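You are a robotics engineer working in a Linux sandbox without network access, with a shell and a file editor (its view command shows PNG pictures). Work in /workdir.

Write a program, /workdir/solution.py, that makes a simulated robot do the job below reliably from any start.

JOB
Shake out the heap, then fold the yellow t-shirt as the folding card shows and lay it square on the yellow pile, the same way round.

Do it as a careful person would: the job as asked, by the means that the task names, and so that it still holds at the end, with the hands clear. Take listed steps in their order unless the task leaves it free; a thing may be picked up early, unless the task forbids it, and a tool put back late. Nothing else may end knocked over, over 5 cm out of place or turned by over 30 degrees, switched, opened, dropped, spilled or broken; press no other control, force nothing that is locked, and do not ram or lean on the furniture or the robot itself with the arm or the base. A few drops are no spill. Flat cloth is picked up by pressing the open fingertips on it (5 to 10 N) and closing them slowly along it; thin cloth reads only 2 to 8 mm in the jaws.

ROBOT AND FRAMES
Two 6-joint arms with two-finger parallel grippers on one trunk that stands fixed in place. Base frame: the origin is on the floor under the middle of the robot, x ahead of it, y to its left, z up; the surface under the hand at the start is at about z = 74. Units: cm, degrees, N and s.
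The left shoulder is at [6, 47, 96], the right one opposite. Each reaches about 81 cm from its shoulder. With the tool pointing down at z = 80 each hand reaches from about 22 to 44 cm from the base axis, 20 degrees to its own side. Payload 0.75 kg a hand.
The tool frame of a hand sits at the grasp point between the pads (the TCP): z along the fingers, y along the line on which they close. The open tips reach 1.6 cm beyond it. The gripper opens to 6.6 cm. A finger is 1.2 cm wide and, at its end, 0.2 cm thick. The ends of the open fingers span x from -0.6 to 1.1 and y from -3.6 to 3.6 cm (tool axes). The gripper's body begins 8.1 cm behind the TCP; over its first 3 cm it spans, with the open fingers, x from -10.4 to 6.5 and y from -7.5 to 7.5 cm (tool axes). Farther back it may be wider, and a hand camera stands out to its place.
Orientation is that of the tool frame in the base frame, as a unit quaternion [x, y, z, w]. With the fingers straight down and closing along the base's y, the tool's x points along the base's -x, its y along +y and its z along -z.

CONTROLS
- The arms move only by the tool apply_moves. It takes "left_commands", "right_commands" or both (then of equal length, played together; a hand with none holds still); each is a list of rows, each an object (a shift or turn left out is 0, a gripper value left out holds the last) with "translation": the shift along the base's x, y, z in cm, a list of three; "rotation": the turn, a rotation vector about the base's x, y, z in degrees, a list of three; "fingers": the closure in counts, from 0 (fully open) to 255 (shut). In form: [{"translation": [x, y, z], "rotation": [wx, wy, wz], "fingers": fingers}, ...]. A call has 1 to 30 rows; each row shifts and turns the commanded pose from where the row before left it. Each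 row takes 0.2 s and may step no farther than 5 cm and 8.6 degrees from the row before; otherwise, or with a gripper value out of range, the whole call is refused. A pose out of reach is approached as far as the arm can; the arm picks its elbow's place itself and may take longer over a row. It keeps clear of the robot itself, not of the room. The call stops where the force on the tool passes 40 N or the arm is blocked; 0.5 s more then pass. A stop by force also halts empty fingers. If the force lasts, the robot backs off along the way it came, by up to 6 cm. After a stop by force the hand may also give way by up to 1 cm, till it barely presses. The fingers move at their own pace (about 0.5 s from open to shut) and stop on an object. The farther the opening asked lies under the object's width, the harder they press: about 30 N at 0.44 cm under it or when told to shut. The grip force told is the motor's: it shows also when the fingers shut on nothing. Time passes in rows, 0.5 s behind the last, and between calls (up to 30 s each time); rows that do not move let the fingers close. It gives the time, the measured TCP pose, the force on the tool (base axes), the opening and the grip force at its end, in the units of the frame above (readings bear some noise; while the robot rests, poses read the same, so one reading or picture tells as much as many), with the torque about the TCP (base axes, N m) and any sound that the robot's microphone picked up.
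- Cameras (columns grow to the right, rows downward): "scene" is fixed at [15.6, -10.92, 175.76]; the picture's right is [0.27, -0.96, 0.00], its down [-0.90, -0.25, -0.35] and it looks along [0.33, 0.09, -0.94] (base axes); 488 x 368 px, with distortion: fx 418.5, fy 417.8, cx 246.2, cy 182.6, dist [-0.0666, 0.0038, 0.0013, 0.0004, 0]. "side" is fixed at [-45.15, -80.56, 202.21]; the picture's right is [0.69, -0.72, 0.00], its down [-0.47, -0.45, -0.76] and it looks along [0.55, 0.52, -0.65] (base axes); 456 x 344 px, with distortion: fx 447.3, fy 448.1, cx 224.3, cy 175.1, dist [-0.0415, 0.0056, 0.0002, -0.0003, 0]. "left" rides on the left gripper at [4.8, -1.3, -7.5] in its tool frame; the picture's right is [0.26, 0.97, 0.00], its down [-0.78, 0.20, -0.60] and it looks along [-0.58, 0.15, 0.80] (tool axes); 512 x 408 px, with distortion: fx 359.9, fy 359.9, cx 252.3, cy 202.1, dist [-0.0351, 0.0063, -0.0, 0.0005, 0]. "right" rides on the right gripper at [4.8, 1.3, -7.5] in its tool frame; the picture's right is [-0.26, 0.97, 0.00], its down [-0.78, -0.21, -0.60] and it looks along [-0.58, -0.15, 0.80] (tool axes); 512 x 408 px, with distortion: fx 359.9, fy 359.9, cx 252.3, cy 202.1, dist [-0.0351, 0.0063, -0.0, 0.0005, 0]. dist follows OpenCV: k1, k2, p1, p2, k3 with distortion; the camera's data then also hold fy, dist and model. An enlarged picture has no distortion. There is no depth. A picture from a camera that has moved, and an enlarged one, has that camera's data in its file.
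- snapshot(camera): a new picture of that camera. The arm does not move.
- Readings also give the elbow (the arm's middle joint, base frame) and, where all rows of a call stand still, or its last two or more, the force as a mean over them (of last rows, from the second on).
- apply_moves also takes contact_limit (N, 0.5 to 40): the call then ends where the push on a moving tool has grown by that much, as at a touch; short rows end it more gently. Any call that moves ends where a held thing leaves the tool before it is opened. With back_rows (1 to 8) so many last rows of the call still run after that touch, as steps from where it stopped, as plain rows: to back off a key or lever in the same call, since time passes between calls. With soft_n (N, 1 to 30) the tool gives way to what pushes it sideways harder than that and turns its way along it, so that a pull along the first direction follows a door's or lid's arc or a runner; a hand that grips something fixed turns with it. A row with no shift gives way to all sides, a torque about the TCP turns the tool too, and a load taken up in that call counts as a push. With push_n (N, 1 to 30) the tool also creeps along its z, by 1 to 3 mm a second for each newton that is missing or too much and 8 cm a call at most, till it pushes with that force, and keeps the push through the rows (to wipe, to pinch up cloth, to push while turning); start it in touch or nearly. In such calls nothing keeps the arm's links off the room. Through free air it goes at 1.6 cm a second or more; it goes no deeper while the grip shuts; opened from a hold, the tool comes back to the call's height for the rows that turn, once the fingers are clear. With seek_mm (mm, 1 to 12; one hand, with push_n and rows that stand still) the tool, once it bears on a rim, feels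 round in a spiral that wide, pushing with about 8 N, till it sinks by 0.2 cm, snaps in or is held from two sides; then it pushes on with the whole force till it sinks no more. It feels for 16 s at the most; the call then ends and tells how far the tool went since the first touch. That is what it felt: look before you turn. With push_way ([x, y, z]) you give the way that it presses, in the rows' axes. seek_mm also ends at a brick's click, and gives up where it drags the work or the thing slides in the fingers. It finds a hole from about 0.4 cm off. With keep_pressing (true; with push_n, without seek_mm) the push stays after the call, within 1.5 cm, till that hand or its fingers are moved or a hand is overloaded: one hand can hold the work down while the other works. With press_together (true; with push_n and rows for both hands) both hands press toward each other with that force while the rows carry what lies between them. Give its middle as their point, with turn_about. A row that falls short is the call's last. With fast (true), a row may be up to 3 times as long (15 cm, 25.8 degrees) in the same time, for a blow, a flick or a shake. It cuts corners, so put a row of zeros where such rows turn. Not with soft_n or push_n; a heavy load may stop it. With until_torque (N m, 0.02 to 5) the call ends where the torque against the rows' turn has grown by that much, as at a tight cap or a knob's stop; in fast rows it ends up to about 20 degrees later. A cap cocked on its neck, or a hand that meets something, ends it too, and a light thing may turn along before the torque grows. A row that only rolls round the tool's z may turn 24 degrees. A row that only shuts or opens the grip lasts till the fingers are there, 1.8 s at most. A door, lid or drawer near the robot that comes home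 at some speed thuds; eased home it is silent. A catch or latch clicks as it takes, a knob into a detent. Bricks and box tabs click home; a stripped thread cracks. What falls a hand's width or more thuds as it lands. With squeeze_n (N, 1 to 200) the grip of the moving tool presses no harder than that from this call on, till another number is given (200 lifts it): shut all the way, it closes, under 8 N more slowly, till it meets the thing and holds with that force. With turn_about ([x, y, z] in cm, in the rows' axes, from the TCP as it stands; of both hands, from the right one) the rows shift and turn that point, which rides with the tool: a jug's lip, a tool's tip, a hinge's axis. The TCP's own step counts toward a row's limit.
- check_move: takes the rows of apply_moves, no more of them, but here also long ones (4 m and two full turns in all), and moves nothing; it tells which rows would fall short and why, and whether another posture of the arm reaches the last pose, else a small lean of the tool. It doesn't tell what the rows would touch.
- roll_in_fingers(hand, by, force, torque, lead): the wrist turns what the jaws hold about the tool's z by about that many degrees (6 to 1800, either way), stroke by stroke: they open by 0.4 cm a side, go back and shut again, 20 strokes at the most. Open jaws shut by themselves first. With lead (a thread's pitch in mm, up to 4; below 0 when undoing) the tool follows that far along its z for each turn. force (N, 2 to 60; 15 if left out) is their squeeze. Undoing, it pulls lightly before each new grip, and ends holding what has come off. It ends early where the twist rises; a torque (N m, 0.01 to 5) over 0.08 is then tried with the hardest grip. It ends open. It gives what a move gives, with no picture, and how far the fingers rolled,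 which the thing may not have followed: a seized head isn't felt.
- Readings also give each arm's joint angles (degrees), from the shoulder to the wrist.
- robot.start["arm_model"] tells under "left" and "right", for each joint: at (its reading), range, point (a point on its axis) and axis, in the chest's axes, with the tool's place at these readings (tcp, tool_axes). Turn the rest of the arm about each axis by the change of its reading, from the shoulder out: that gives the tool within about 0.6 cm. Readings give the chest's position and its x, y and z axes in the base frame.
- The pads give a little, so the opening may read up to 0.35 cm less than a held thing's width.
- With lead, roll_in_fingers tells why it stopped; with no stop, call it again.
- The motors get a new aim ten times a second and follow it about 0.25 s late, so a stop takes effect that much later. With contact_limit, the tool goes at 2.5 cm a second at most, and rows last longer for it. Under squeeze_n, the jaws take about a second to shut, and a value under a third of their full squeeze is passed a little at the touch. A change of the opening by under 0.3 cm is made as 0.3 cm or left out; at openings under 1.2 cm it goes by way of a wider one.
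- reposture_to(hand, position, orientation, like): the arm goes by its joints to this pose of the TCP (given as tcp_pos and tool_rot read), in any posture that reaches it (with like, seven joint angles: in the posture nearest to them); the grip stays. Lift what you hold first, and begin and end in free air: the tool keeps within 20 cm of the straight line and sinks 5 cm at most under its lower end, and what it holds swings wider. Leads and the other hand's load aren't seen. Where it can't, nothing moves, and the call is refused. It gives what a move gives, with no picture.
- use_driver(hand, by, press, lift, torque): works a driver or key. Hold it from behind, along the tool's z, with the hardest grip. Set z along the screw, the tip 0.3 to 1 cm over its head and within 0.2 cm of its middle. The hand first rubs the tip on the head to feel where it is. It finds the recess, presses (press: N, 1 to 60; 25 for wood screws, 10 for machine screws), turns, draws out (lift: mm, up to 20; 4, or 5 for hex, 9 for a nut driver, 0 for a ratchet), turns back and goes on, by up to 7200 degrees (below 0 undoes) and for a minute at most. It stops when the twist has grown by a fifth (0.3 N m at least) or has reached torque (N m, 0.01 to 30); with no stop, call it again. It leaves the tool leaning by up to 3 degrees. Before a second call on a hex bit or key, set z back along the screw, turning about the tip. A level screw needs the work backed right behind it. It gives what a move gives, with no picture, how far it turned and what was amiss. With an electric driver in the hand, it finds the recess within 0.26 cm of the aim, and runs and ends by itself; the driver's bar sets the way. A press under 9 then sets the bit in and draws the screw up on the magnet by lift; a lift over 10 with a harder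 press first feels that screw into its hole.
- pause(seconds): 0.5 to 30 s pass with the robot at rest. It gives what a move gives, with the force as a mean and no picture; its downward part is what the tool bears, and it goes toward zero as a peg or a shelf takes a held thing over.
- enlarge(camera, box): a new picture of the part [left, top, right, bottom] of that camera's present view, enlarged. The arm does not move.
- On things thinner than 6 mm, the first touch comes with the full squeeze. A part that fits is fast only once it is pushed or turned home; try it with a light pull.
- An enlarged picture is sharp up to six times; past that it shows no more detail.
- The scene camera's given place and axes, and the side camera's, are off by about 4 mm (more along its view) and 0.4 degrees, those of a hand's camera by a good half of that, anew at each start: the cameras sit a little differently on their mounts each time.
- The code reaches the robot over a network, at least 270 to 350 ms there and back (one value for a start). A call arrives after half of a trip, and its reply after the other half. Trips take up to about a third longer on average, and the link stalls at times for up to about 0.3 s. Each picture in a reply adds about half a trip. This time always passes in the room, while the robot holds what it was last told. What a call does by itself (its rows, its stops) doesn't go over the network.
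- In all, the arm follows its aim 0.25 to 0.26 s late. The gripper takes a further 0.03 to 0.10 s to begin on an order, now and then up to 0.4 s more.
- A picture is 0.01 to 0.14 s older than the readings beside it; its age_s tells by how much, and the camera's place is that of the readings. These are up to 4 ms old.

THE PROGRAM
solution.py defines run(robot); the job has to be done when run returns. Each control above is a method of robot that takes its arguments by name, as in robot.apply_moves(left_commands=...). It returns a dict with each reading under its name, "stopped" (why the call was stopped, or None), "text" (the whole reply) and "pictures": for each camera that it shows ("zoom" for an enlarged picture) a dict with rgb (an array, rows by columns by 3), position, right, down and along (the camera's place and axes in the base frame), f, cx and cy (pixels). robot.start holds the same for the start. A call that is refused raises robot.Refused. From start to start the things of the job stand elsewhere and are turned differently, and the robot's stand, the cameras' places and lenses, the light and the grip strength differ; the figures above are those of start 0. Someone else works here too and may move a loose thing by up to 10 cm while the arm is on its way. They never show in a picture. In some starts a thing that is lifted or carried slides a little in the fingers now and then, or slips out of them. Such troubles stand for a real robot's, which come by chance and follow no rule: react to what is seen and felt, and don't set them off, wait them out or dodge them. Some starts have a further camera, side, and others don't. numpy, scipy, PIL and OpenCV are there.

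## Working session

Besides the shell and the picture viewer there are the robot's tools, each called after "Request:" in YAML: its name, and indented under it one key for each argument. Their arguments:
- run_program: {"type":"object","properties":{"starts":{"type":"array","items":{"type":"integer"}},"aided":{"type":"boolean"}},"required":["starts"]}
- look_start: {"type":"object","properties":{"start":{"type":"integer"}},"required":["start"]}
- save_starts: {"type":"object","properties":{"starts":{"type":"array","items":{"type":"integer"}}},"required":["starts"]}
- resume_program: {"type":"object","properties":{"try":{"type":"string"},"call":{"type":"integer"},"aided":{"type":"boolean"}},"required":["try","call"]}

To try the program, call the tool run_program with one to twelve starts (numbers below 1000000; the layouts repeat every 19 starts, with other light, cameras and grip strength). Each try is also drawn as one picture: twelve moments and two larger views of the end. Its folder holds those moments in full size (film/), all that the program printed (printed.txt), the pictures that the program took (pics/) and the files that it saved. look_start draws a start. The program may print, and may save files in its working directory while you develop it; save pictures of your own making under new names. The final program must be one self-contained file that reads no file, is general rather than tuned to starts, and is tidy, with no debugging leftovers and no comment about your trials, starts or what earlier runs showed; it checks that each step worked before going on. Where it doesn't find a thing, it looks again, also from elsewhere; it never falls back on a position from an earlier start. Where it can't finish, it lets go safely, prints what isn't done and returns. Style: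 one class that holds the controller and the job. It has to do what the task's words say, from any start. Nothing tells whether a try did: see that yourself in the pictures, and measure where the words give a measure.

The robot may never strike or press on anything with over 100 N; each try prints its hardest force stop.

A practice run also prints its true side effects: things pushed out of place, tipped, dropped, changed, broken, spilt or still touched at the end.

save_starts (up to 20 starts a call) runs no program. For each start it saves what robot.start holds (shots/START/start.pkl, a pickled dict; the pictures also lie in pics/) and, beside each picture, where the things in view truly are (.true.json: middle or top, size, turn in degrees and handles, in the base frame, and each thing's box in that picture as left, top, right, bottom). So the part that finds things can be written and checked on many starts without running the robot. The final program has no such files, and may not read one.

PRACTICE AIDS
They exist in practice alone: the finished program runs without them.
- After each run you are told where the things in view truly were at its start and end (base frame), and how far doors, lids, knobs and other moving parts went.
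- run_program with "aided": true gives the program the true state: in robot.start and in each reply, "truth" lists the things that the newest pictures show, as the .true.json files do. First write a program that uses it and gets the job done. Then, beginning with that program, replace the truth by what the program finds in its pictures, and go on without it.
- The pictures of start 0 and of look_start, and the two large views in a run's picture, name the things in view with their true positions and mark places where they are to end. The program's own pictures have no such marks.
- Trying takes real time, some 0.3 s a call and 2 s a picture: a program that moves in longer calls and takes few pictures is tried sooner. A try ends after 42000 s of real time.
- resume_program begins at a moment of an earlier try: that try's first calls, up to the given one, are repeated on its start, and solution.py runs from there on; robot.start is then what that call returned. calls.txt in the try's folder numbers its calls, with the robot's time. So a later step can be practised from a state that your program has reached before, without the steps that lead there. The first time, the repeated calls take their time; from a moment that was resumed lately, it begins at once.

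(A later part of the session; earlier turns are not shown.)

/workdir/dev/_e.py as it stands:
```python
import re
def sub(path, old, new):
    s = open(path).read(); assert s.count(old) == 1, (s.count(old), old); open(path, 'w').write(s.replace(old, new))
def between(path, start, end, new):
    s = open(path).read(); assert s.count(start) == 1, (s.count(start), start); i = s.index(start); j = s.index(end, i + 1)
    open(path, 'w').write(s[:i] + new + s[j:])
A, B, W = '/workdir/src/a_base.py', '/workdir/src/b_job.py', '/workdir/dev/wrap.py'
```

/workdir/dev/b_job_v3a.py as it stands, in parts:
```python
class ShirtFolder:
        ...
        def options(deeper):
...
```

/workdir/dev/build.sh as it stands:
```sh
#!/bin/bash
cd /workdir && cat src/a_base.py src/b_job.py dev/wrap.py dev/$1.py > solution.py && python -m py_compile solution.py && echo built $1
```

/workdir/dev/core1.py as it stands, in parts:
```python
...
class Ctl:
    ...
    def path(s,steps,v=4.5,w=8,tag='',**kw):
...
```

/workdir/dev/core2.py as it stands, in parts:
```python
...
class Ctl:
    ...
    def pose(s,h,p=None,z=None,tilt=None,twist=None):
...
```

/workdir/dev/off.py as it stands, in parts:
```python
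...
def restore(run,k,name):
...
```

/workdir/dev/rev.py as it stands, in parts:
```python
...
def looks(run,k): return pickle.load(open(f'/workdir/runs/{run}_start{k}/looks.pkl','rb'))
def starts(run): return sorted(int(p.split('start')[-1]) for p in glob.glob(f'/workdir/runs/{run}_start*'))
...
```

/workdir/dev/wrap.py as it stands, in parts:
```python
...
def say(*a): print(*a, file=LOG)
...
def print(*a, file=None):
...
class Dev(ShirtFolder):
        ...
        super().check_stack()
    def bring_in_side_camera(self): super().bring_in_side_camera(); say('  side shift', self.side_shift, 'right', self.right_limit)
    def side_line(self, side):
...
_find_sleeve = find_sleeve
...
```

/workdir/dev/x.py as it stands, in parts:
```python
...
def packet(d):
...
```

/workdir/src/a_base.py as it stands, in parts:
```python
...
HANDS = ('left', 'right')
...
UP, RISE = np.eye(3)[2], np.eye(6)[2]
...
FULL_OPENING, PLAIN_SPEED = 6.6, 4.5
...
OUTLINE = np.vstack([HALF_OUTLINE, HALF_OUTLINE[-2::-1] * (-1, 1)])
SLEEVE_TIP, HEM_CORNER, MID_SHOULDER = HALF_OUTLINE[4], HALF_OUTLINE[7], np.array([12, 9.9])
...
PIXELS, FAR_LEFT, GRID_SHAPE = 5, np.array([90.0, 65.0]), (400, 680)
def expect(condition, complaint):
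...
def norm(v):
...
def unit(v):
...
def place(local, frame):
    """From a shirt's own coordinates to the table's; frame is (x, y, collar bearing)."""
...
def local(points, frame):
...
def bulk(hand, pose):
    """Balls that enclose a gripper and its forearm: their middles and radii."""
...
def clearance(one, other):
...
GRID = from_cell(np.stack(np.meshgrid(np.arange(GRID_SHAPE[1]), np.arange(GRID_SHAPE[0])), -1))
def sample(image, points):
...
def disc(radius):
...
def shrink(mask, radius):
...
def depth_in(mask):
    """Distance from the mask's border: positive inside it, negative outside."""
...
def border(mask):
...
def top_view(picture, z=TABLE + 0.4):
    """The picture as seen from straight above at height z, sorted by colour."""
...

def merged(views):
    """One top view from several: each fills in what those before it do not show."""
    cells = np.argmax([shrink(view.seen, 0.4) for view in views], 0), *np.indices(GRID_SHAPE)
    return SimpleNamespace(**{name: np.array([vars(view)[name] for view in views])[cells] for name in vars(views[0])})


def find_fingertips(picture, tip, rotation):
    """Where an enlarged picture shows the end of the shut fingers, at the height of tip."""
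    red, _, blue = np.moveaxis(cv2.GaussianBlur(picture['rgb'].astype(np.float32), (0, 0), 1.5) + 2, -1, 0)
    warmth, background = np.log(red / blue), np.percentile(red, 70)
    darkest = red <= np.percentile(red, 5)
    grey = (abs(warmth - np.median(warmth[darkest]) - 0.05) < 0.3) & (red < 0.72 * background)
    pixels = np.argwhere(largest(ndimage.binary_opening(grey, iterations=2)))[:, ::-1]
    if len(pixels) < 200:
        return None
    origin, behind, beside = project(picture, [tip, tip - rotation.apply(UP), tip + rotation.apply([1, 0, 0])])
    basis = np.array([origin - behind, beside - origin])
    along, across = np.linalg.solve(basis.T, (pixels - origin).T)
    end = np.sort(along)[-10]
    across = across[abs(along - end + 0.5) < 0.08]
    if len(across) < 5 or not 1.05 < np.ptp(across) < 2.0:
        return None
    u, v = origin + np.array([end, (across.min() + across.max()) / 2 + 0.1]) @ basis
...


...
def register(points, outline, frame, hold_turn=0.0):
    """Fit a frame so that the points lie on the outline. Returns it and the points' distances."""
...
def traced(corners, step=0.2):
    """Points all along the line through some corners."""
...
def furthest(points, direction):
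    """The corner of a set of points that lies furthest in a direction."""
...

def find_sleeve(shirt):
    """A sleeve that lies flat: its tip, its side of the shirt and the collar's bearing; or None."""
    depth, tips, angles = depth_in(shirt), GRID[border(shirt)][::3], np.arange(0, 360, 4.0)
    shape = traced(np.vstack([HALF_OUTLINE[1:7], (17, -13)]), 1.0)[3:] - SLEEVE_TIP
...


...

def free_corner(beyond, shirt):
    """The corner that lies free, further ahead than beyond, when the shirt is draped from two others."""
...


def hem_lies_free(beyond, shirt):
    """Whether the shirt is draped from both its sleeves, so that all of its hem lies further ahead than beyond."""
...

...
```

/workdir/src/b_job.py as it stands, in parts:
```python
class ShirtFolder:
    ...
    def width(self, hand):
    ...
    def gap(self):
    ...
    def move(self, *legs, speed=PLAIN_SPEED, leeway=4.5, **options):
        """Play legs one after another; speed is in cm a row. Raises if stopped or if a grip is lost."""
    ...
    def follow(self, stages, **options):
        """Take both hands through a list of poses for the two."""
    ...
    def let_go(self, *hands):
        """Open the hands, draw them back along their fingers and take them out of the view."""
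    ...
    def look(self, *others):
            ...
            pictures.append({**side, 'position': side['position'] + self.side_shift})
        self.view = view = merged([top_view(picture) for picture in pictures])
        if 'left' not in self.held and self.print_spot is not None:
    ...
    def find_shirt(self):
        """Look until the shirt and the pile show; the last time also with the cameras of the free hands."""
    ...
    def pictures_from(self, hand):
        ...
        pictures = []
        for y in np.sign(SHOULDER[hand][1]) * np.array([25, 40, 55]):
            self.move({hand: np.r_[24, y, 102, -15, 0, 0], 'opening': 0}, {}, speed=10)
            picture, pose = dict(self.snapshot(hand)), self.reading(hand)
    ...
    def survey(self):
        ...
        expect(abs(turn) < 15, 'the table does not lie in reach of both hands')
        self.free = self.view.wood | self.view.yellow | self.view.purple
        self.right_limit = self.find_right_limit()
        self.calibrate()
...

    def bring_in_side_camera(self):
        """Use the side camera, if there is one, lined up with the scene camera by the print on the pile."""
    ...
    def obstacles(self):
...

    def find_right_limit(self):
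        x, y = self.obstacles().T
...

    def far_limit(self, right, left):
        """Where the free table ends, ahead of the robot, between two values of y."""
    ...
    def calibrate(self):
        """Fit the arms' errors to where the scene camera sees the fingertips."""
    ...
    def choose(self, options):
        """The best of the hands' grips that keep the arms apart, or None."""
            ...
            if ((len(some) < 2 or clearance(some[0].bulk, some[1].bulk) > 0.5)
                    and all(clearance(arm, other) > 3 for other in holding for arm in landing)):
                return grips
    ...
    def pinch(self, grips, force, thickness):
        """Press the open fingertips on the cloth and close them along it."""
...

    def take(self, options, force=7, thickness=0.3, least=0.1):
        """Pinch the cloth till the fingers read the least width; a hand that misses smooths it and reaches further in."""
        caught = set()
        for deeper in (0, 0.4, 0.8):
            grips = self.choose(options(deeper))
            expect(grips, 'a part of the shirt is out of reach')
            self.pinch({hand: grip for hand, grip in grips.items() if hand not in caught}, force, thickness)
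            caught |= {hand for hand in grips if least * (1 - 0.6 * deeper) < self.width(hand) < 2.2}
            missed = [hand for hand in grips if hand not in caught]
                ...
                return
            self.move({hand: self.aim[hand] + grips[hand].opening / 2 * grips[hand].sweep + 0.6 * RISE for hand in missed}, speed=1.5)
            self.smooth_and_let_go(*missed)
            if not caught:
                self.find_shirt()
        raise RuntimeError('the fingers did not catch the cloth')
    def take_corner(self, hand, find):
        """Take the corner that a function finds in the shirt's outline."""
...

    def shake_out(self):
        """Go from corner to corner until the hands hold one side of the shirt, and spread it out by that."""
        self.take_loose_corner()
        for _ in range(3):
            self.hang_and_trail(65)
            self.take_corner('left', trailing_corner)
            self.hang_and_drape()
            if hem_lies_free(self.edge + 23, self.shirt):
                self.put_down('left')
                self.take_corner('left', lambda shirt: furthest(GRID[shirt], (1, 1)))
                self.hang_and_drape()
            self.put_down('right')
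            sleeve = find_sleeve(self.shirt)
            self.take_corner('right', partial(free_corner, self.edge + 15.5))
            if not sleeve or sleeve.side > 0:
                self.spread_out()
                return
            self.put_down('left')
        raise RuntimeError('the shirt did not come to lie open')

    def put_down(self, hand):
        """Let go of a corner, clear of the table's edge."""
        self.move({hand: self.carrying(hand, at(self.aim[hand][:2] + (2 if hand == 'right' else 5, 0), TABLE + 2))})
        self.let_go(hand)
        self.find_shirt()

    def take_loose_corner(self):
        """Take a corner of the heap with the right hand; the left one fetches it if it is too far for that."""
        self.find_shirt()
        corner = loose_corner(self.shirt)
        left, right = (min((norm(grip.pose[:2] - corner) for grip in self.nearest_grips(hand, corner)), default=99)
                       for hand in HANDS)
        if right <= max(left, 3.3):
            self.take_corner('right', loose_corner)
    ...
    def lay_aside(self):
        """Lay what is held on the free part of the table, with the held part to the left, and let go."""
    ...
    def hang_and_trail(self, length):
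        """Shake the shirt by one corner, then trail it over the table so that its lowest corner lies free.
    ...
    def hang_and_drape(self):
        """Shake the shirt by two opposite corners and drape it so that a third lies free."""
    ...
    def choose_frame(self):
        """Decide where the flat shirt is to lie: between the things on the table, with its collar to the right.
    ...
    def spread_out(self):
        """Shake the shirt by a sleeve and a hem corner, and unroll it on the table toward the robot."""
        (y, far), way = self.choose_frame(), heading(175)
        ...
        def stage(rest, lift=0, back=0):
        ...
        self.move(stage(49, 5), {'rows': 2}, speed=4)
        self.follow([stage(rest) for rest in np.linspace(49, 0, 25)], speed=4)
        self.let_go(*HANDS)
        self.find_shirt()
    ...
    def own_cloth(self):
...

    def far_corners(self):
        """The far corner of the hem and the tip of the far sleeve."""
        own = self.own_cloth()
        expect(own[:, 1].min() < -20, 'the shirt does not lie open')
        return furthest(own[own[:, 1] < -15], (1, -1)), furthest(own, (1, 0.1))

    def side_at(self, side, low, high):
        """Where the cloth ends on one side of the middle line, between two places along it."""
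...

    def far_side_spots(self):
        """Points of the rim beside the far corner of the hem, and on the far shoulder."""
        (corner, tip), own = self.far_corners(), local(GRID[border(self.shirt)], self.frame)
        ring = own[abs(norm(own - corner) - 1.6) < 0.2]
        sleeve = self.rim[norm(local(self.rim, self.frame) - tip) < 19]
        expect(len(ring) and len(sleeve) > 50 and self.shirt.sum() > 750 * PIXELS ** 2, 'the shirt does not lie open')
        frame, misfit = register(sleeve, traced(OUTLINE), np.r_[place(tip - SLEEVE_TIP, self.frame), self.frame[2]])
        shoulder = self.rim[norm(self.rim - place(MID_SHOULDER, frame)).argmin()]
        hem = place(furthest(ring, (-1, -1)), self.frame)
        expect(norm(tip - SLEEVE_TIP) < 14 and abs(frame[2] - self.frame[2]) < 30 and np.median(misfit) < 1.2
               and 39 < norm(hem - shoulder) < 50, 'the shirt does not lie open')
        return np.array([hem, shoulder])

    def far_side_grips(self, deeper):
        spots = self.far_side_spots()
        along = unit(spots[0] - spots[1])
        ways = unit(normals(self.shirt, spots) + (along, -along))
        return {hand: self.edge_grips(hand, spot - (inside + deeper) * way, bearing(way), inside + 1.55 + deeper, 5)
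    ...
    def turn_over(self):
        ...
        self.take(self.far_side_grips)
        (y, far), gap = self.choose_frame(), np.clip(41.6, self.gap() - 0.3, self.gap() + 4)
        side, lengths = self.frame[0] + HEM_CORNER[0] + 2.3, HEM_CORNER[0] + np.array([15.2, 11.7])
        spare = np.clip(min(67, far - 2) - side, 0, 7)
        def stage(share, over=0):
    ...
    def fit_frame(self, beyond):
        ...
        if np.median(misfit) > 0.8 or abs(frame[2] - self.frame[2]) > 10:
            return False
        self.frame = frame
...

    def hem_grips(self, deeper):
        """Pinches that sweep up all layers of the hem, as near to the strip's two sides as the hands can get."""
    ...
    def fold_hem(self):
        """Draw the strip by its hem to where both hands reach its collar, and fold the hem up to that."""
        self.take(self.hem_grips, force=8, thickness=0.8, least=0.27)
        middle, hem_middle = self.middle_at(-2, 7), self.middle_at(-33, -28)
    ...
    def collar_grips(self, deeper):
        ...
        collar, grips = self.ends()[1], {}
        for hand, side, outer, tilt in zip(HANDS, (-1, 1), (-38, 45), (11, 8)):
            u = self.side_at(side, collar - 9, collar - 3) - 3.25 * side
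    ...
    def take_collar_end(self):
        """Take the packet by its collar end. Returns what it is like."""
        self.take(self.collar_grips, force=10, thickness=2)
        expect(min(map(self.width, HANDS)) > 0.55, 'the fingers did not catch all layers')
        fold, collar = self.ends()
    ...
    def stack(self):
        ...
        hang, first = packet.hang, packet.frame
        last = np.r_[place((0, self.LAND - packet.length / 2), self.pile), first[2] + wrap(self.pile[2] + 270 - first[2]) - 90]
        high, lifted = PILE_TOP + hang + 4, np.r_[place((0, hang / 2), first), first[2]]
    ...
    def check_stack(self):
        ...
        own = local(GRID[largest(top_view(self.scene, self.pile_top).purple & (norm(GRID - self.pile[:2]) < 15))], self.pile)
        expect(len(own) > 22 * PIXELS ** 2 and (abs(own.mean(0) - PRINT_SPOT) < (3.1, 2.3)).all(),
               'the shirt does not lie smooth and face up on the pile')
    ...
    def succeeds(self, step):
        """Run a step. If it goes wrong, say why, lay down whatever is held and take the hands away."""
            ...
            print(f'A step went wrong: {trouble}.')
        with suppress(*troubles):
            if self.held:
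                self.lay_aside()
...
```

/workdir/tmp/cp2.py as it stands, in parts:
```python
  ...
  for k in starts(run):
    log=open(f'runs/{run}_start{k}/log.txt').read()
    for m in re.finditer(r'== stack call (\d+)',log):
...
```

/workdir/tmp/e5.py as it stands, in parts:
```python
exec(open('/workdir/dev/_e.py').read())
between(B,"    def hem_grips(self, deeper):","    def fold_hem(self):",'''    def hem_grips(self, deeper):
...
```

View /workdir/tmp/a.png

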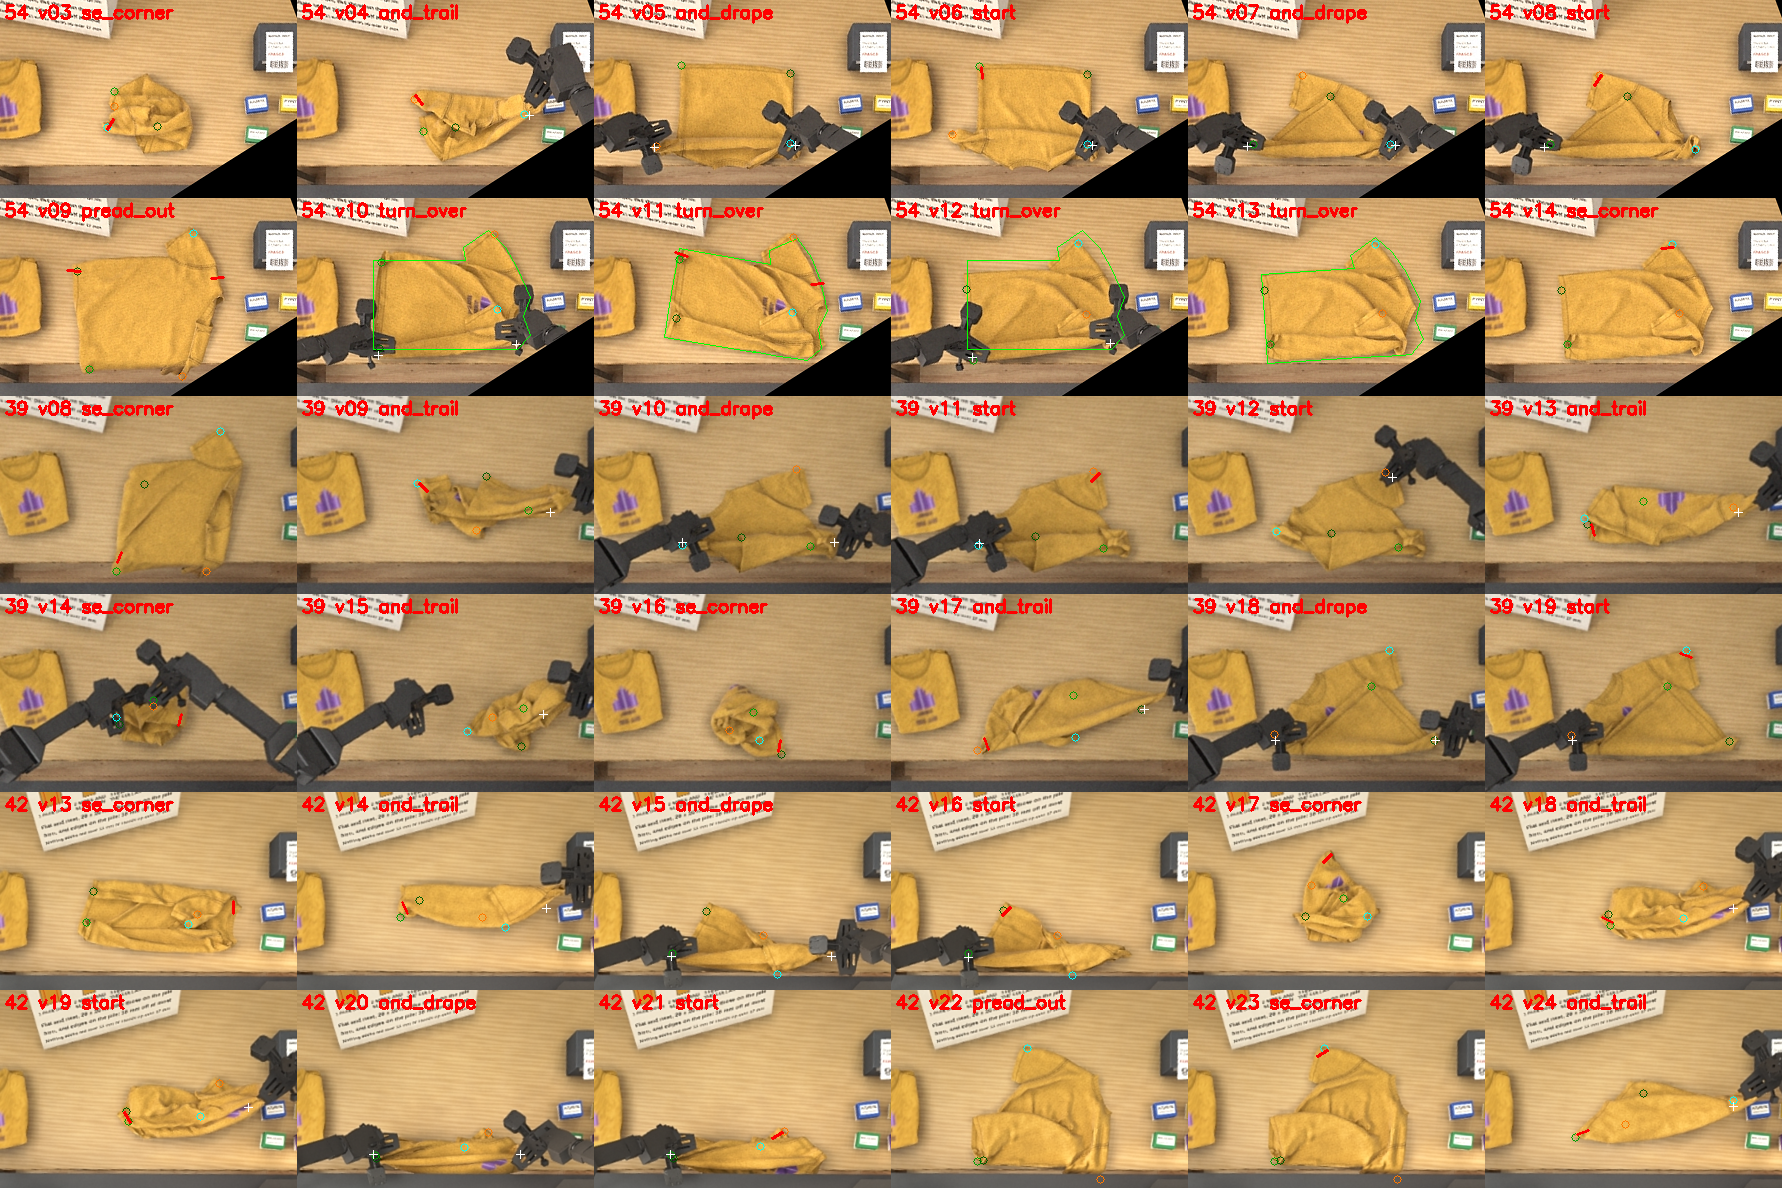

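```bash
cd /workdir; python - <<'E'
import sys; sys.path.insert(0,'/workdir/dev')
from rev import *
l=np.array([45.7,5.1,74.7,0,-8.1,-1.8])
for r in ([31.0, 6.5, 74.0, 25.0, -1.4, 13.0],[31.0, 6.1, 74.0, 21.2, -1.3, 15.8]):
    print([round(clearance(bulk('left',l),bulk('right',np.array(r)+z*RISE)),1) for z in (0,2,4,6,8,10,12)])
print([round(clearance(bulk('left',l),bulk('right',np.array(r))),1) for r in ([29.7,7.7,82.4,21.9,.4,16.2],[28.1,9.2,81.3,26.7,1.6,13.1])])
E
grep -h "would meet" runs/03[5-9]_*/log.txt runs/04*_*/log.txt | cut -c1-150 | head -20; awk '/^== fold_hem/{c++} c==1&&n<30{print; n++}' runs/042_start55/log.txt | grep "pinch\|widths" | cut -c1-200
```

```text
[np.float64(3.3), np.float64(3.1), np.float64(3.1), np.float64(2.6), np.float64(1.7), np.float64(1.1), np.float64(0.9)]
[np.float64(2.5), np.float64(2.3), np.float64(2.3), np.float64(2.2), np.float64(1.2), np.float64(0.5), np.float64(0.3)]
[np.float64(1.6), np.float64(4.0)]
[79] spread_out 23r wall 2090 t 147.3  right hand out of reach, approached as far as the arm can: row 23 (row 23: the arm would meet the robot's body;
[137] return_pile 16r wall 4863 t 298.2  left hand out of reach, approached as far as the arm can: row 16 (row 16: the arm would meet the robot's body
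[138] return_pile 11r wall 4864 t 299.3  left hand out of reach, approached as far as the arm can: row 1 (row 1: the arm would meet the robot's body; 
[79] spread_out 23r wall 1789 t 148.7  right hand out of reach, approached as far as the arm can: row 23 (row 23: the arm would meet the robot's body;
[104] spread_out 23r wall 2676 t 220.6  right hand out of reach, approached as far as the arm can: row 23 (row 23: the arm would meet the robot's body
[113] lay_aside 25r wall 2217 t 228.0  right hand out of reach, approached as far as the arm can: row 21 (row 21: the arm would meet the other arm; sh
[114] start 6r wall 2268 t 229.6  left hand out of reach, approached as far as the arm can: row 3 (row 3: the arm would meet the other arm; short by 1
[115] start 7r wall 2291 t 231.0  left hand out of reach, approached as far as the arm can: row 3 (row 3: the arm would meet the other arm; short by 1
[116] start 7r wall 2292 t 232.1  left hand out of reach, approached as far as the arm can: row 1 (row 1: the arm would meet the other arm; short by 6
[126] hang_and_trail 17r wall 3018 t 258.0  right hand out of reach, approached as far as the arm can: row 7 (row 7: the arm would meet the other arm;
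[127] lay_aside 18r wall 3165 t 261.4  right hand out of reach, approached as far as the arm can: row 13 (row 13: the arm would meet the other arm; sh
[128] start 6r wall 3220 t 263.1  left hand out of reach, approached as far as the arm can: row 3 (row 3: the arm would meet the other arm; short by 1
[115] fold_hem 11r wall 1891 t 235.5  right hand out of reach, approached as far as the arm can: row 10 (row 10: the arm would meet the other arm; sho
[159] lay_aside 22r wall 4131 t 364.8  left hand out of reach, approached as far as the arm can: row 5 (row 5: the arm would meet the other arm; short
  pinch {'left': [45.0, 5.9, 74.0, 0.1, -7.0, 0.5], 'right': [30.0, 5.3, 74.0, 17.2, -3.1, 13.3]} [5.0, 5.0]
  widths [0.26, 0.33] {'left': [0.5, -0.4], 'right': [0.0, 0.6]} gap 15.5
  pinch {'left': [45.0, 5.5, 74.0, 0.0, -7.0, 0.3]} [5.4]
  widths [0.3] {'left': [0.6, -0.2]} gap 15.6
```

```bash
cd /workdir; cp src/a_base.py dev/a_base_v3d.py; cp src/b_job.py dev/b_job_v3d.py; cat > tmp/e1.py <<'E'
exec(open('/workdir/dev/_e.py').read())
# --- views
between(A,'def merged(views):','def find_fingertips','''def merged(first, *others):
    """One top view: where the first does not reach, the table and the cloth that the others show fill in."""
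    shown = [shrink(first.seen, 0.4)] + [shrink(view.seen, 0.4) & (view.wood | view.yellow | view.purple) for view in others]
    cells = np.argmax(shown, 0), *np.indices(GRID_SHAPE)
    return SimpleNamespace(**{name: np.array([vars(view)[name] for view in (first, *others)])[cells] for name in vars(first)})


''')
sub(B,"merged([top_view(picture) for picture in pictures])","merged(*map(top_view, pictures))")
sub(B,"self.move({hand: np.r_[24, y, 102, -15, 0, 0], 'opening': 0}, {}, speed=10)","self.move({hand: np.r_[26, y, 104, 0, 0, 0], 'opening': FULL_OPENING}, {}, speed=10)")
sub(B,"np.array([25, 40, 55])","np.array([12, 26, 40])")
between(B,"        self.free = self.view.wood | self.view.yellow | self.view.purple\n","    def bring_in_side_camera",'''        self.find_free_table()
        self.calibrate()
        if not sample(self.view.seen, [(self.edge + 8, self.right_limit - 4), (50, self.right_limit - 4)]).all():
            self.bring_in_side_camera()
            self.find_shirt()
            self.find_free_table()

''')
between(B,"    def find_right_limit(self):","    def far_limit",'''    def find_free_table(self):
        """Note what part of the table is free, and where that ends on the right."""
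        self.free = self.view.wood | self.view.yellow | self.view.purple
        x, y = self.obstacles().T
        self.right_limit = y[(x < 54) & (y < min(-10, GRID[self.shirt][:, 1].min() - 2))].max(initial=-65)

''')
# --- taking
between(B,"        caught = set()\n        for deeper in (0, 0.4, 0.8):","            self.move({hand: self.aim[hand] + grips[hand].opening",'''        held_before = set(self.held)
        for deeper in (0, 0.4, 0.8):
            grips = self.choose({hand: some for hand, some in options(deeper).items() if hand not in self.held})
            expect(grips, 'a part of the shirt is out of reach')
            self.pinch(grips, force, thickness)
            self.held |= {hand for hand in grips if least * (1 - 0.6 * deeper) < self.width(hand) < 2.2}
            missed = [hand for hand in grips if hand not in self.held]
            if not missed:
                return
''')
sub(B,"            if not caught:\n","            if self.held == held_before:\n")
sub(B,"clearance(arm, other) > 3 for other","clearance(arm, other) > 2.4 for other")
# --- the corner just put down is not taken again
sub(A,'''def find_sleeve(shirt):
    """A sleeve that lies flat: its tip, its side of the shirt and the collar's bearing; or None."""
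    depth, tips, angles = depth_in(shirt), GRID[border(shirt)][::3], np.arange(0, 360, 4.0)''','''def find_sleeve(shirt, where=True):
    """A sleeve that lies flat, with its tip in a region: that tip, its side of the shirt and the collar's bearing; or None."""
    depth, tips, angles = depth_in(shirt), GRID[border(shirt) & where][::3], np.arange(0, 360, 4.0)''')
between(A,"def free_corner(beyond, shirt):","def hem_lies_free",'''def free_corner(where, beyond, shirt):
    """The corner that lies free in a region, further ahead than beyond, when the shirt is draped from two others."""
    sleeve = find_sleeve(shirt, where)
    if sleeve:
        return sleeve.tip
    bluntness = cv2.filter2D(shirt.astype(np.float32), -1, disc(4) / disc(4).sum())
    bluntness[~border(shirt)] = 1
    sharpest = where & (bluntness < 0.38) & (bluntness == ndimage.minimum_filter(bluntness, 5 * PIXELS))
    return min(GRID[sharpest & (GRID[..., 0] > beyond)], key=lambda corner: corner[1],
               default=furthest(GRID[shirt & where], (1, 0.1)))


def far_left_corner(shirt):
    return furthest(GRID[shirt], (1, 1))


''')
between(B,"    def shake_out(self):","    def put_down(self, hand):",'''    def shake_out(self):
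        """Spread the shirt out by one of its sides; if it was held by other corners, the right hand goes on to the next."""
        self.take_side()
        self.spread_out()
        for _ in range(2):
            if self.far_side_spots() is None:
                self.take_corner('right', far_left_corner)
                self.spread_out()
        self.let_go('left')
        self.find_shirt()
        expect(self.far_side_spots() is not None, 'the shirt did not come to lie open')

    def take_side(self):
        """Go from corner to corner until the left hand holds a corner of the hem, and the right one the sleeve above it."""
        self.take_loose_corner()
        for _ in range(3):
            self.hang_and_trail(65)
            self.take_corner('left', trailing_corner)
            self.hang_and_drape()
            if hem_lies_free(self.edge + 23, self.shirt):
                self.put_down('left')
                self.take_corner('left', far_left_corner)
                self.hang_and_drape()
            self.put_down('right')
            elsewhere = norm(GRID - self.put_down_at) > 13
            sleeve = find_sleeve(self.shirt, elsewhere)
            self.take_corner('right', partial(free_corner, elsewhere, self.edge + 15.5))
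            if not sleeve or sleeve.side > 0:
                return
            self.put_down('left')
        raise RuntimeError('the hands did not get hold of a side of the shirt')

''')
sub(B,'''            self.put_down('right')
            elsewhere = norm(GRID - self.put_down_at) > 13
''','''            elsewhere = norm(GRID - self.aim['right'][:2] - (3, 0)) > 13
            self.put_down('right')
''')
sub(B,'''        self.follow([stage(rest) for rest in np.linspace(49, 0, 25)], speed=4)
        self.let_go(*HANDS)''','''        self.follow([stage(rest) for rest in np.linspace(49, 0, 25)], speed=4)
        self.let_go('right')''')
sub(B,'"""Shake the shirt by a sleeve and a hem corner, and unroll it on the table toward the robot."""','"""Shake the shirt by two corners and unroll it on the table toward the robot. The left hand keeps its hold."""')
between(B,"    def far_corners(self):","    def side_at(self",'''    def far_corners(self):
        """The far corner of the hem and the tip of the far sleeve."""
        own = self.own_cloth()
        return furthest(own[own[:, 1] < max(-15, own[:, 1].min() + 1)], (1, -1)), furthest(own, (1, 0.1))

''')
between(B,"    def far_side_spots(self):","        along = unit(spots[0] - spots[1])",'''    def far_side_spots(self):
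        """Points of the rim beside the far corner of the hem and on the far shoulder; None if the shirt does not lie open."""
        (corner, tip), own = self.far_corners(), local(GRID[border(self.shirt)], self.frame)
        ring = own[abs(norm(own - corner) - 1.6) < 0.2]
        sleeve = self.rim[norm(local(self.rim, self.frame) - tip) < 19]
        if not len(ring) or len(sleeve) < 50 or self.shirt.sum() < 750 * PIXELS ** 2:
            return None
        frame, misfit = register(sleeve, traced(OUTLINE), np.r_[place(tip - SLEEVE_TIP, self.frame), self.frame[2]])
        shoulder = self.rim[norm(self.rim - place(MID_SHOULDER, frame)).argmin()]
        hem = place(furthest(ring, (-1, -1)), self.frame)
        fits = norm(tip - SLEEVE_TIP) < 14 and abs(frame[2] - self.frame[2]) < 24 and np.median(misfit) < 0.75
        return np.array([hem, shoulder]) if fits and 33 < norm(hem - shoulder) < 50 else None

    def far_side_grips(self, deeper):
        spots = self.far_side_spots()
        expect(spots is not None, 'the shirt does not lie open')
''')
sub(B,'''        (y, far), gap = self.choose_frame(), np.clip(41.6, self.gap() - 0.3, self.gap() + 4)
''','''        (y, far), gap = self.choose_frame(), np.clip(41.6, self.gap() - 0.3, self.gap() + (4 if self.gap() > 34 else 2))
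        y -= max(41.6 - gap, 0)
''')
# --- collar pinch and stack
sub(B,"zip(HANDS, (-1, 1), (-38, 45), (11, 8)):","zip(HANDS, (-1, 1), (-38, 45), np.array([14, 9]) + 6 * deeper):")
sub(B,'''        self.take(self.collar_grips, force=10, thickness=2)
        expect(min(map(self.width, HANDS)) > 0.55, 'the fingers did not catch all layers')''','''        self.take(self.collar_grips, force=10, thickness=2, least=(0.55, 0.55, 0.55))''')
sub(B,"def take(self, options, force=7, thickness=0.3, least=0.1):","def take(self, options, force=7, thickness=0.3, least=(0.1, 0.1, 0.1)):")
sub(B,'''        for deeper in (0, 0.4, 0.8):
            grips = self.choose({hand: some''','''        for deeper, width in zip((0, 0.4, 0.8), least):
            grips = self.choose({hand: some''')
sub(B,"if least * (1 - 0.6 * deeper) < self.width(hand) < 2.2}","if width < self.width(hand) < 2.2}")
sub(B,"thickness=0.8, least=0.27)","thickness=0.8, least=(0.265, 0.2, 0.14))")
sub(B,'"""Pinch the cloth till the fingers read the least width; a hand that misses smooths it and reaches further in."""','''"""Pinch the cloth; a hand that catches too little smooths it and reaches further in.

        least gives, for each try, the width that the fingers have to read.
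        """''')
sub(B,"place((0, self.LAND - packet.length / 2), self.pile)","place((-0.6, self.LAND - packet.length / 2), self.pile)")
sub(B,"len(own) > 22 * PIXELS ** 2","len(own) > 19 * PIXELS ** 2")
between(B,"        with suppress(*troubles):\n            if self.held:","        return False",'''        for hands in [[hand] for hand in HANDS[::-1] if hand not in self.held] + [None, ['right'], ['left'], HANDS]:
            with suppress(*troubles):
                if hands:
                    self.let_go(*hands)
                elif self.held:
                    self.lay_aside()
''')
sub(W,'''def find_sleeve(shirt):
    t = time.process_time(); s = _find_sleeve(shirt)''','''def find_sleeve(shirt, *a):
    t = time.process_time(); s = _find_sleeve(shirt, *a)''')
sub(W,"def bring_in_side_camera(self): super().bring_in_side_camera(); say('  side shift', self.side_shift, 'right', self.right_limit)","def find_free_table(self): super().find_free_table(); say('  side shift', self.side_shift, 'right', self.right_limit)")
E
python tmp/e1.py && grep -n "def succeeds" -A22 src/b_job.py
```

```text
909:    def succeeds(self, step):
910-        """Run a step. If it goes wrong, say why, lay down whatever is held and take the hands away."""
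911-        troubles = RuntimeError, ValueError, IndexError, self.robot.Refused
912-        try:
913-            step()
914-            return True
915-        except troubles as trouble:
916-            print(f'A step went wrong: {trouble}.')
917-        for hands in [[hand] for hand in HANDS[::-1] if hand not in self.held] + [None, ['right'], ['left'], HANDS]:
918-            with suppress(*troubles):
919-                if hands:
920-                    self.let_go(*hands)
921-                elif self.held:
922-                    self.lay_aside()
923-        return False
924-
925-    def run(self):
926-        """Do the job. Where a step goes wrong, the shirt is shaken out and folded anew."""
927-        ready = any(self.succeeds(self.survey) for _ in range(2))
928-        stacked = ready and any(self.succeeds(self.attempt) for _ in range(MOST_ATTEMPTS) if self.state['time_s'] < PATIENCE)
929-        any(self.succeeds(self.return_pile) for _ in range(2))
930-        if not stacked:
931-            print('Not done: the shirt does not lie neatly folded on its pile.')
```

```bash
cd /workdir; cat > tmp/e2.py <<'E'
exec(open('/workdir/dev/_e.py').read())
between(B,"    def succeeds(self, step):","    def run(self):",'''    def succeeds(self, step):
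        """Run a step. If it goes wrong, say why, take the free hands away and lay down whatever is held."""
        troubles = RuntimeError, ValueError, IndexError, self.robot.Refused
        try:
            step()
            return True
        except troubles as trouble:
            print(f'A step went wrong: {trouble}.')
        remedies = [partial(self.let_go, hand) for hand in HANDS[::-1] if hand not in self.held]
        if self.held:
            remedies.append(self.lay_aside)
        for remedy in remedies + [partial(self.let_go, hand) for hand in HANDS]:
            with suppress(*troubles):
                remedy()
        return False

''')
E
python tmp/e2.py; dev/build.sh v3; cat > tmp/rt.py <<'E'
"""Can a single hand retry the hem and the collar while the other one holds?"""
import sys; sys.path.insert(0,'/workdir/dev')
from off import *
for run in ('041','042'):
  for k in starts(run):
    log=open(f'runs/{run}_start{k}/log.txt').read()
    for ph,fn in (('fold_hem','hem_grips'),('stack','collar_grips')):
        m=re.search(f'== {ph} call (\\d+)',log)
        if not m: continue
        L=[L for L in looks(run,k) if L['call']<=int(m.group(1))][-1]
        try: f=restore(run,k,L)
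        except Exception as e: print(run,k,repr(e)); continue
        f.held=set(); g=f.choose(getattr(f,fn)(0))
        if not g: print(run,k,ph,'NONE'); continue
        out=[]
        for keep,redo in (HANDS,HANDS[::-1]):
            f.held={keep}; f.aim[keep]=g[keep].pose
            for d in (0.4,0.8):
                r=f.choose({redo:getattr(f,fn)(d)[redo]}); out.append(f"{redo[0]}{d}:"+(str(np.round(r[redo].pose[3:]).astype(int).tolist()) if r else 'NONE'))
        print(run,k,ph,round(clearance(g['left'].bulk,g['right'].bulk),1),[np.round(g[h].pose[3:]).astype(int).tolist() for h in HANDS],*out)
E
python tmp/rt.py 2>&1 | cut -c1-200
```

```text
built v3
041 21 fold_hem 1.2 [[4, -7, -3], [14, -7, 2]] r0.4:[28, -5, 5] r0.8:[26, -8, -2] l0.4:[-3, -15, -129] l0.8:[-6, -18, -130]
041 21 stack 2.9 [[25, -6, -46], [-6, 7, 39]] r0.4:[-7, 9, 39] r0.8:[-9, 11, 40] l0.4:[27, -10, -55] l0.8:[29, -9, -54]
041 23 fold_hem 2.4 [[0, -7, -4], [19, -2, 14]] r0.4:NONE r0.8:NONE l0.4:[-4, -7, -1] l0.8:[-1, -7, -4]
041 23 stack NONE
041 26 fold_hem 8.1 [[0, -7, 3], [36, 23, 42]] r0.4:[39, 22, 39] r0.8:[41, 21, 36] l0.4:[0, -7, 3] l0.8:[0, -7, 3]
041 29 fold_hem 2.2 [[0, -7, 1], [19, -2, 15]] r0.4:[25, -3, 9] r0.8:[23, -3, 9] l0.4:[-4, -7, 0] l0.8:[-4, -7, 0]
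041 29 stack 4.7 [[22, -4, -48], [-6, 6, 45]] r0.4:[-8, 8, 45] r0.8:[-10, 10, 45] l0.4:[24, -3, -48] l0.8:[26, -1, -48]
041 30 fold_hem 1.2 [[11, -8, -5], [5, -8, 174]] r0.4:[34, -9, -3] r0.8:[32, -5, 3] l0.4:NONE l0.8:NONE
041 30 stack 3.1 [[20, -1, -48], [-6, 7, 42]] r0.4:[-8, 8, 42] r0.8:[-9, 10, 42] l0.4:[26, -4, -48] l0.8:[26, -2, -50]
041 33 fold_hem 0.6 [[14, -7, 2], [11, -9, 172]] r0.4:[40, 8, 22] r0.8:[41, 2, 12] l0.4:NONE l0.8:NONE
041 33 stack 1.5 [[17, -9, -50], [-6, 7, 39]] r0.4:[-12, 4, 42] r0.8:[-12, 8, 39] l0.4:NONE l0.8:NONE
041 34 fold_hem 2.1 [[0, -7, 0], [19, -4, 10]] r0.4:[23, -3, 10] r0.8:[22, -6, 4] l0.4:[-4, -7, 3] l0.8:[-4, -7, 3]
041 34 stack 4.4 [[24, -3, -42], [-7, 6, 49]] r0.4:[-9, 7, 49] r0.8:[-9, 11, 49] l0.4:[31, -2, -36] l0.8:[30, 0, -39]
041 37 fold_hem 4.0 [[0, -7, 0], [22, 7, 35]] r0.4:[20, 7, 38] r0.8:[24, 6, 29] l0.4:[0, -7, 0] l0.8:[0, -7, 0]
041 37 stack 3.8 [[21, -2, -46], [-6, 6, 44]] r0.4:[-8, 8, 45] r0.8:[-10, 10, 45] l0.4:[25, -4, -49] l0.8:[26, 2, -43]
042 41 fold_hem 2.2 [[0, -7, -3], [23, -4, 8]] r0.4:[27, -3, 8] r0.8:[28, -6, 2] l0.4:[-4, -7, -4] l0.8:[-4, -7, -1]
042 41 stack 3.8 [[23, -7, -51], [-6, 7, 43]] r0.4:[-8, 8, 43] r0.8:[-9, 10, 43] l0.4:[27, -5, -48] l0.8:[27, -4, -51]
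042 42 fold_hem 3.0 [[0, -7, -2], [25, -1, 13]] r0.4:[33, -3, 7] r0.8:[29, -1, 13] l0.4:[0, -7, -3] l0.8:[0, -7, -3]
042 43 fold_hem NONE
042 46 fold_hem 1.4 [[0, -7, 0], [17, -5, 8]] r0.4:[22, -6, 2] r0.8:[22, -5, 4] l0.4:[-7, -10, 17] l0.8:[-7, -10, 20]
042 46 stack 3.2 [[21, 1, -39], [-5, 8, 44]] r0.4:[-7, 10, 45] r0.8:[-7, 13, 45] l0.4:[29, -2, -39] l0.8:[26, -1, -47]
042 47 fold_hem 0.5 [[6, -7, 1], [29, -2, 11]] r0.4:[44, -3, 5] r0.8:[42, -4, 4] l0.4:NONE l0.8:NONE
042 47 stack 4.2 [[22, -4, -48], [-6, 6, 45]] r0.4:[-7, 9, 45] r0.8:[-8, 11, 45] l0.4:[27, -2, -42] l0.8:[26, -1, -47]
042 49 fold_hem 0.7 [[2, -7, -1], [10, -6, 3]] r0.4:[19, -9, -6] r0.8:[20, -6, 3] l0.4:[-9, -19, 47] l0.8:[-8, -20, 50]
042 49 stack 4.0 [[26, -8, -48], [-6, 7, 43]] r0.4:[-8, 8, 44] r0.8:[-10, 10, 44] l0.4:[28, -8, -51] l0.8:[30, -7, -50]
042 50 fold_hem 5.9 [[0, -7, -3], [32, 13, 35]] r0.4:[34, 13, 31] r0.8:[30, 12, 34] l0.4:[0, -7, -4] l0.8:[-1, -7, -4]
042 50 stack 4.3 [[22, -6, -52], [-6, 7, 41]] r0.4:[-7, 9, 41] r0.8:[-9, 10, 41] l0.4:[24, -4, -52] l0.8:[26, -2, -51]
042 55 fold_hem 1.7 [[0, -7, 1], [17, -3, 13]] r0.4:[24, -5, 4] r0.8:[21, -2, 13] l0.4:[-4, -7, -3] l0.8:[-4, -7, 0]
042 55 stack 4.3 [[24, -4, -46], [-6, 6, 45]] r0.4:[-8, 8, 45] r0.8:[-10, 10, 45] l0.4:[26, -3, -45] l0.8:[27, -1, -45]
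042 56 fold_hem 2.9 [[0, -7, 3], [21, 4, 30]] r0.4:[21, 3, 26] r0.8:[21, 3, 26] l0.4:[0, -7, 3] l0.8:[0, -7, 2]
042 56 stack 4.1 [[25, -8, -50], [-6, 6, 45]] r0.4:[-8, 8, 43] r0.8:[-9, 10, 43] l0.4:[30, -6, -44] l0.8:[29, -4, -49]
```

```bash
cd /workdir; cat > tmp/c2.py <<'E'
import sys; sys.path.insert(0,'/workdir/dev')
from off import *
for run in ('041','042'):
  out=[]
  for k in starts(run):
    for L in looks(run,k):
        if L['name'].endswith('spread_out') or L['name'].endswith('turn_over') and not L['held']:
            f=restore(run,k,L); r=f.far_side_spots()
            if r is None: out.append(f"{k}/{L['name'][:5]}")
  print(run,'rejected',out)
E
python tmp/c2.py; (timeout 280 python dev/mock2.py 5 > tmp/m5.txt 2>&1 &  timeout 280 python dev/mock2.py 0 > tmp/m0.txt 2>&1; wait); tail -3 tmp/m5.txt tmp/m0.txt; for k in 0 5; do grep "^==\|!!\|##\|side shift\|plan" tmp/mock/start$k/log.txt | head -32 | cut -c1-90 | awk '{printf "%s | ", substr($0,1,46)}'; echo; done
```

```text
041 rejected ['25/v07_t', '31/v09_s']
042 rejected ['7/v08_s', '7/v14_s', '41/v27_s', '42/v22_s', '43/v17_s', '43/v22_s', '46/v28_s', '47/v25_s', '49/v22_s', '50/v27_s']
== survey call 0 wall 0 t 0.0 |   side shift None right -49.2 | == calibrate call 2 wall 0 t 2.1 | ## attempt 0 | == take_loose_corner call 104 wall 3 t 95.5 | == hang_and_trail call 107 wall 4 t 100.7 | == hang_and_drape call 113 wall 4 t 117.8 | == spread_out call 123 wall 5 t 139.6 |   plan [38.5, -29.0, -90.0] [4.0, 65.0] | !! EXPECT the shirt did not come to lie open | !! A step went wrong: the shirt did not come t | ## attempt 1 | == take_loose_corner call 141 wall 6 t 177.2 | == hang_and_trail call 144 wall 6 t 182.4 | == hang_and_drape call 150 wall 7 t 199.5 | == spread_out call 160 wall 7 t 221.3 |   plan [38.5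, -29.0, -90.0] [4.0, 65.0] | !! EXPECT the shirt did not come to lie open | !! A step went wrong: the shirt did not come t | == end call 178 wall 8 t 258.9 | 
== survey call 0 wall 0 t 0.0 |   side shift None right -36.400000000000006 | == calibrate call 2 wall 0 t 2.1 | ## attempt 0 | == take_loose_corner call 104 wall 3 t 95.7 | == hang_and_trail call 107 wall 4 t 101.1 | == hang_and_drape call 113 wall 4 t 117.6 | == spread_out call 123 wall 5 t 140.0 |   plan [39.9, -21.9, -90.0] [11.1, 69.0] | !! EXPECT the shirt did not come to lie open | !! A step went wrong: the shirt did not come t | ## attempt 1 | == take_loose_corner call 141 wall 6 t 177.6 | == hang_and_trail call 144 wall 6 t 183.0 | == hang_and_drape call 150 wall 7 t 199.5 | == spread_out call 160 wall 7 t 221.9 |   plan [39.9, -21.9, -90.0] [11.1, 69.0] | !! EXPECT the shirt did not come to lie open | !! A step went wrong: the shirt did not come t | == end call 178 wall 8 t 259.5 | tail: option used in invalid context -- 3
```

```bash
cd /workdir; cat dev/mock2.py | cut -c1-260
```

```text
"""Dry run with drawn cloth: catches plain errors in the motion code."""
import sys,os,pickle,numpy as np,cv2
sys.path.insert(0,'/workdir/dev'); from mock import Mock; from geo import load_pic
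k=int(sys.argv[1]); d=f'/workdir/tmp/mock/start{k}'; os.makedirs(d,exist_ok=True); os.chdir(d)
sys.path.insert(0,'/workdir'); import solution as S
class M(Mock):
    def __init__(s,k):
        super().__init__(k); s.base=load_pic(f'/workdir/runs/008_start{k}/pics/002_scene.png'); s.r['text']=''; s.r['stopped']=None
    def snapshot(s,camera): return {'pictures':{camera:s.base if camera=='scene' else s.start['pictures'][camera]},'stopped':None,'text':''}
m=M(k)
def fill(poly):
    im=np.zeros(S.GRID_SHAPE,np.uint8); cv2.fillPoly(im,[S.to_cell(poly).round().astype(np.int32)],1); return im>0
look0=S.ShirtFolder.look; st={'far':0,'hem':0}
def look(f,*o):
    keep=f.pile; look0(f,*o); ph=f.phase; poly=None
    if keep is not None: f.pile=keep
    if ph=='hang_and_trail':
        r=f.where('right')[:2]; poly=r+np.array([(5,0),(8,30),(0,48),(-8,30),(-5,0)])
    elif ph=='hang_and_drape':
        l=f.where('left')[:2]; poly=l+(S.OUTLINE-(19,-28))@S.axes(312)
    elif ph=='spread_out': poly=S.place(S.OUTLINE,f.frame)
    elif ph=='turn_over': poly=S.place(np.maximum(S.OUTLINE,(-10.1,-99)),f.frame); f.view.purple[:]=False
    elif ph=='fold_far_side': poly=S.place(np.clip(S.OUTLINE,(-10.1,-99),(10.1,99)),f.frame)
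    elif ph=='fold_hem':
        if f.held and f.aim['left'][2]>84: poly=S.place(np.clip(S.OUTLINE,(-10.1,-20),(10.1,99))-(0,-13-S.place((0,10.5),f.frame)[1]),f.frame)
        else: poly=S.place(np.clip(S.OUTLINE,(-10.1,-12),(10.1,99)),f.frame)
    elif ph in("clear_pile","make_room",'fetch_pile','return_pile','stack'): f.shirt,f.rim=st['shirt']
    if poly is not None: f.shirt=fill(poly); f.rim=S.GRID[S.border(f.shirt)]; st['shirt']=f.shirt,f.rim
S.ShirtFolder.look=look
S.ShirtFolder.width=lambda f,h: max(f.state[h+'_gripper_width'],.6)
S.MOST_ATTEMPTS=2; S.run(m)
```

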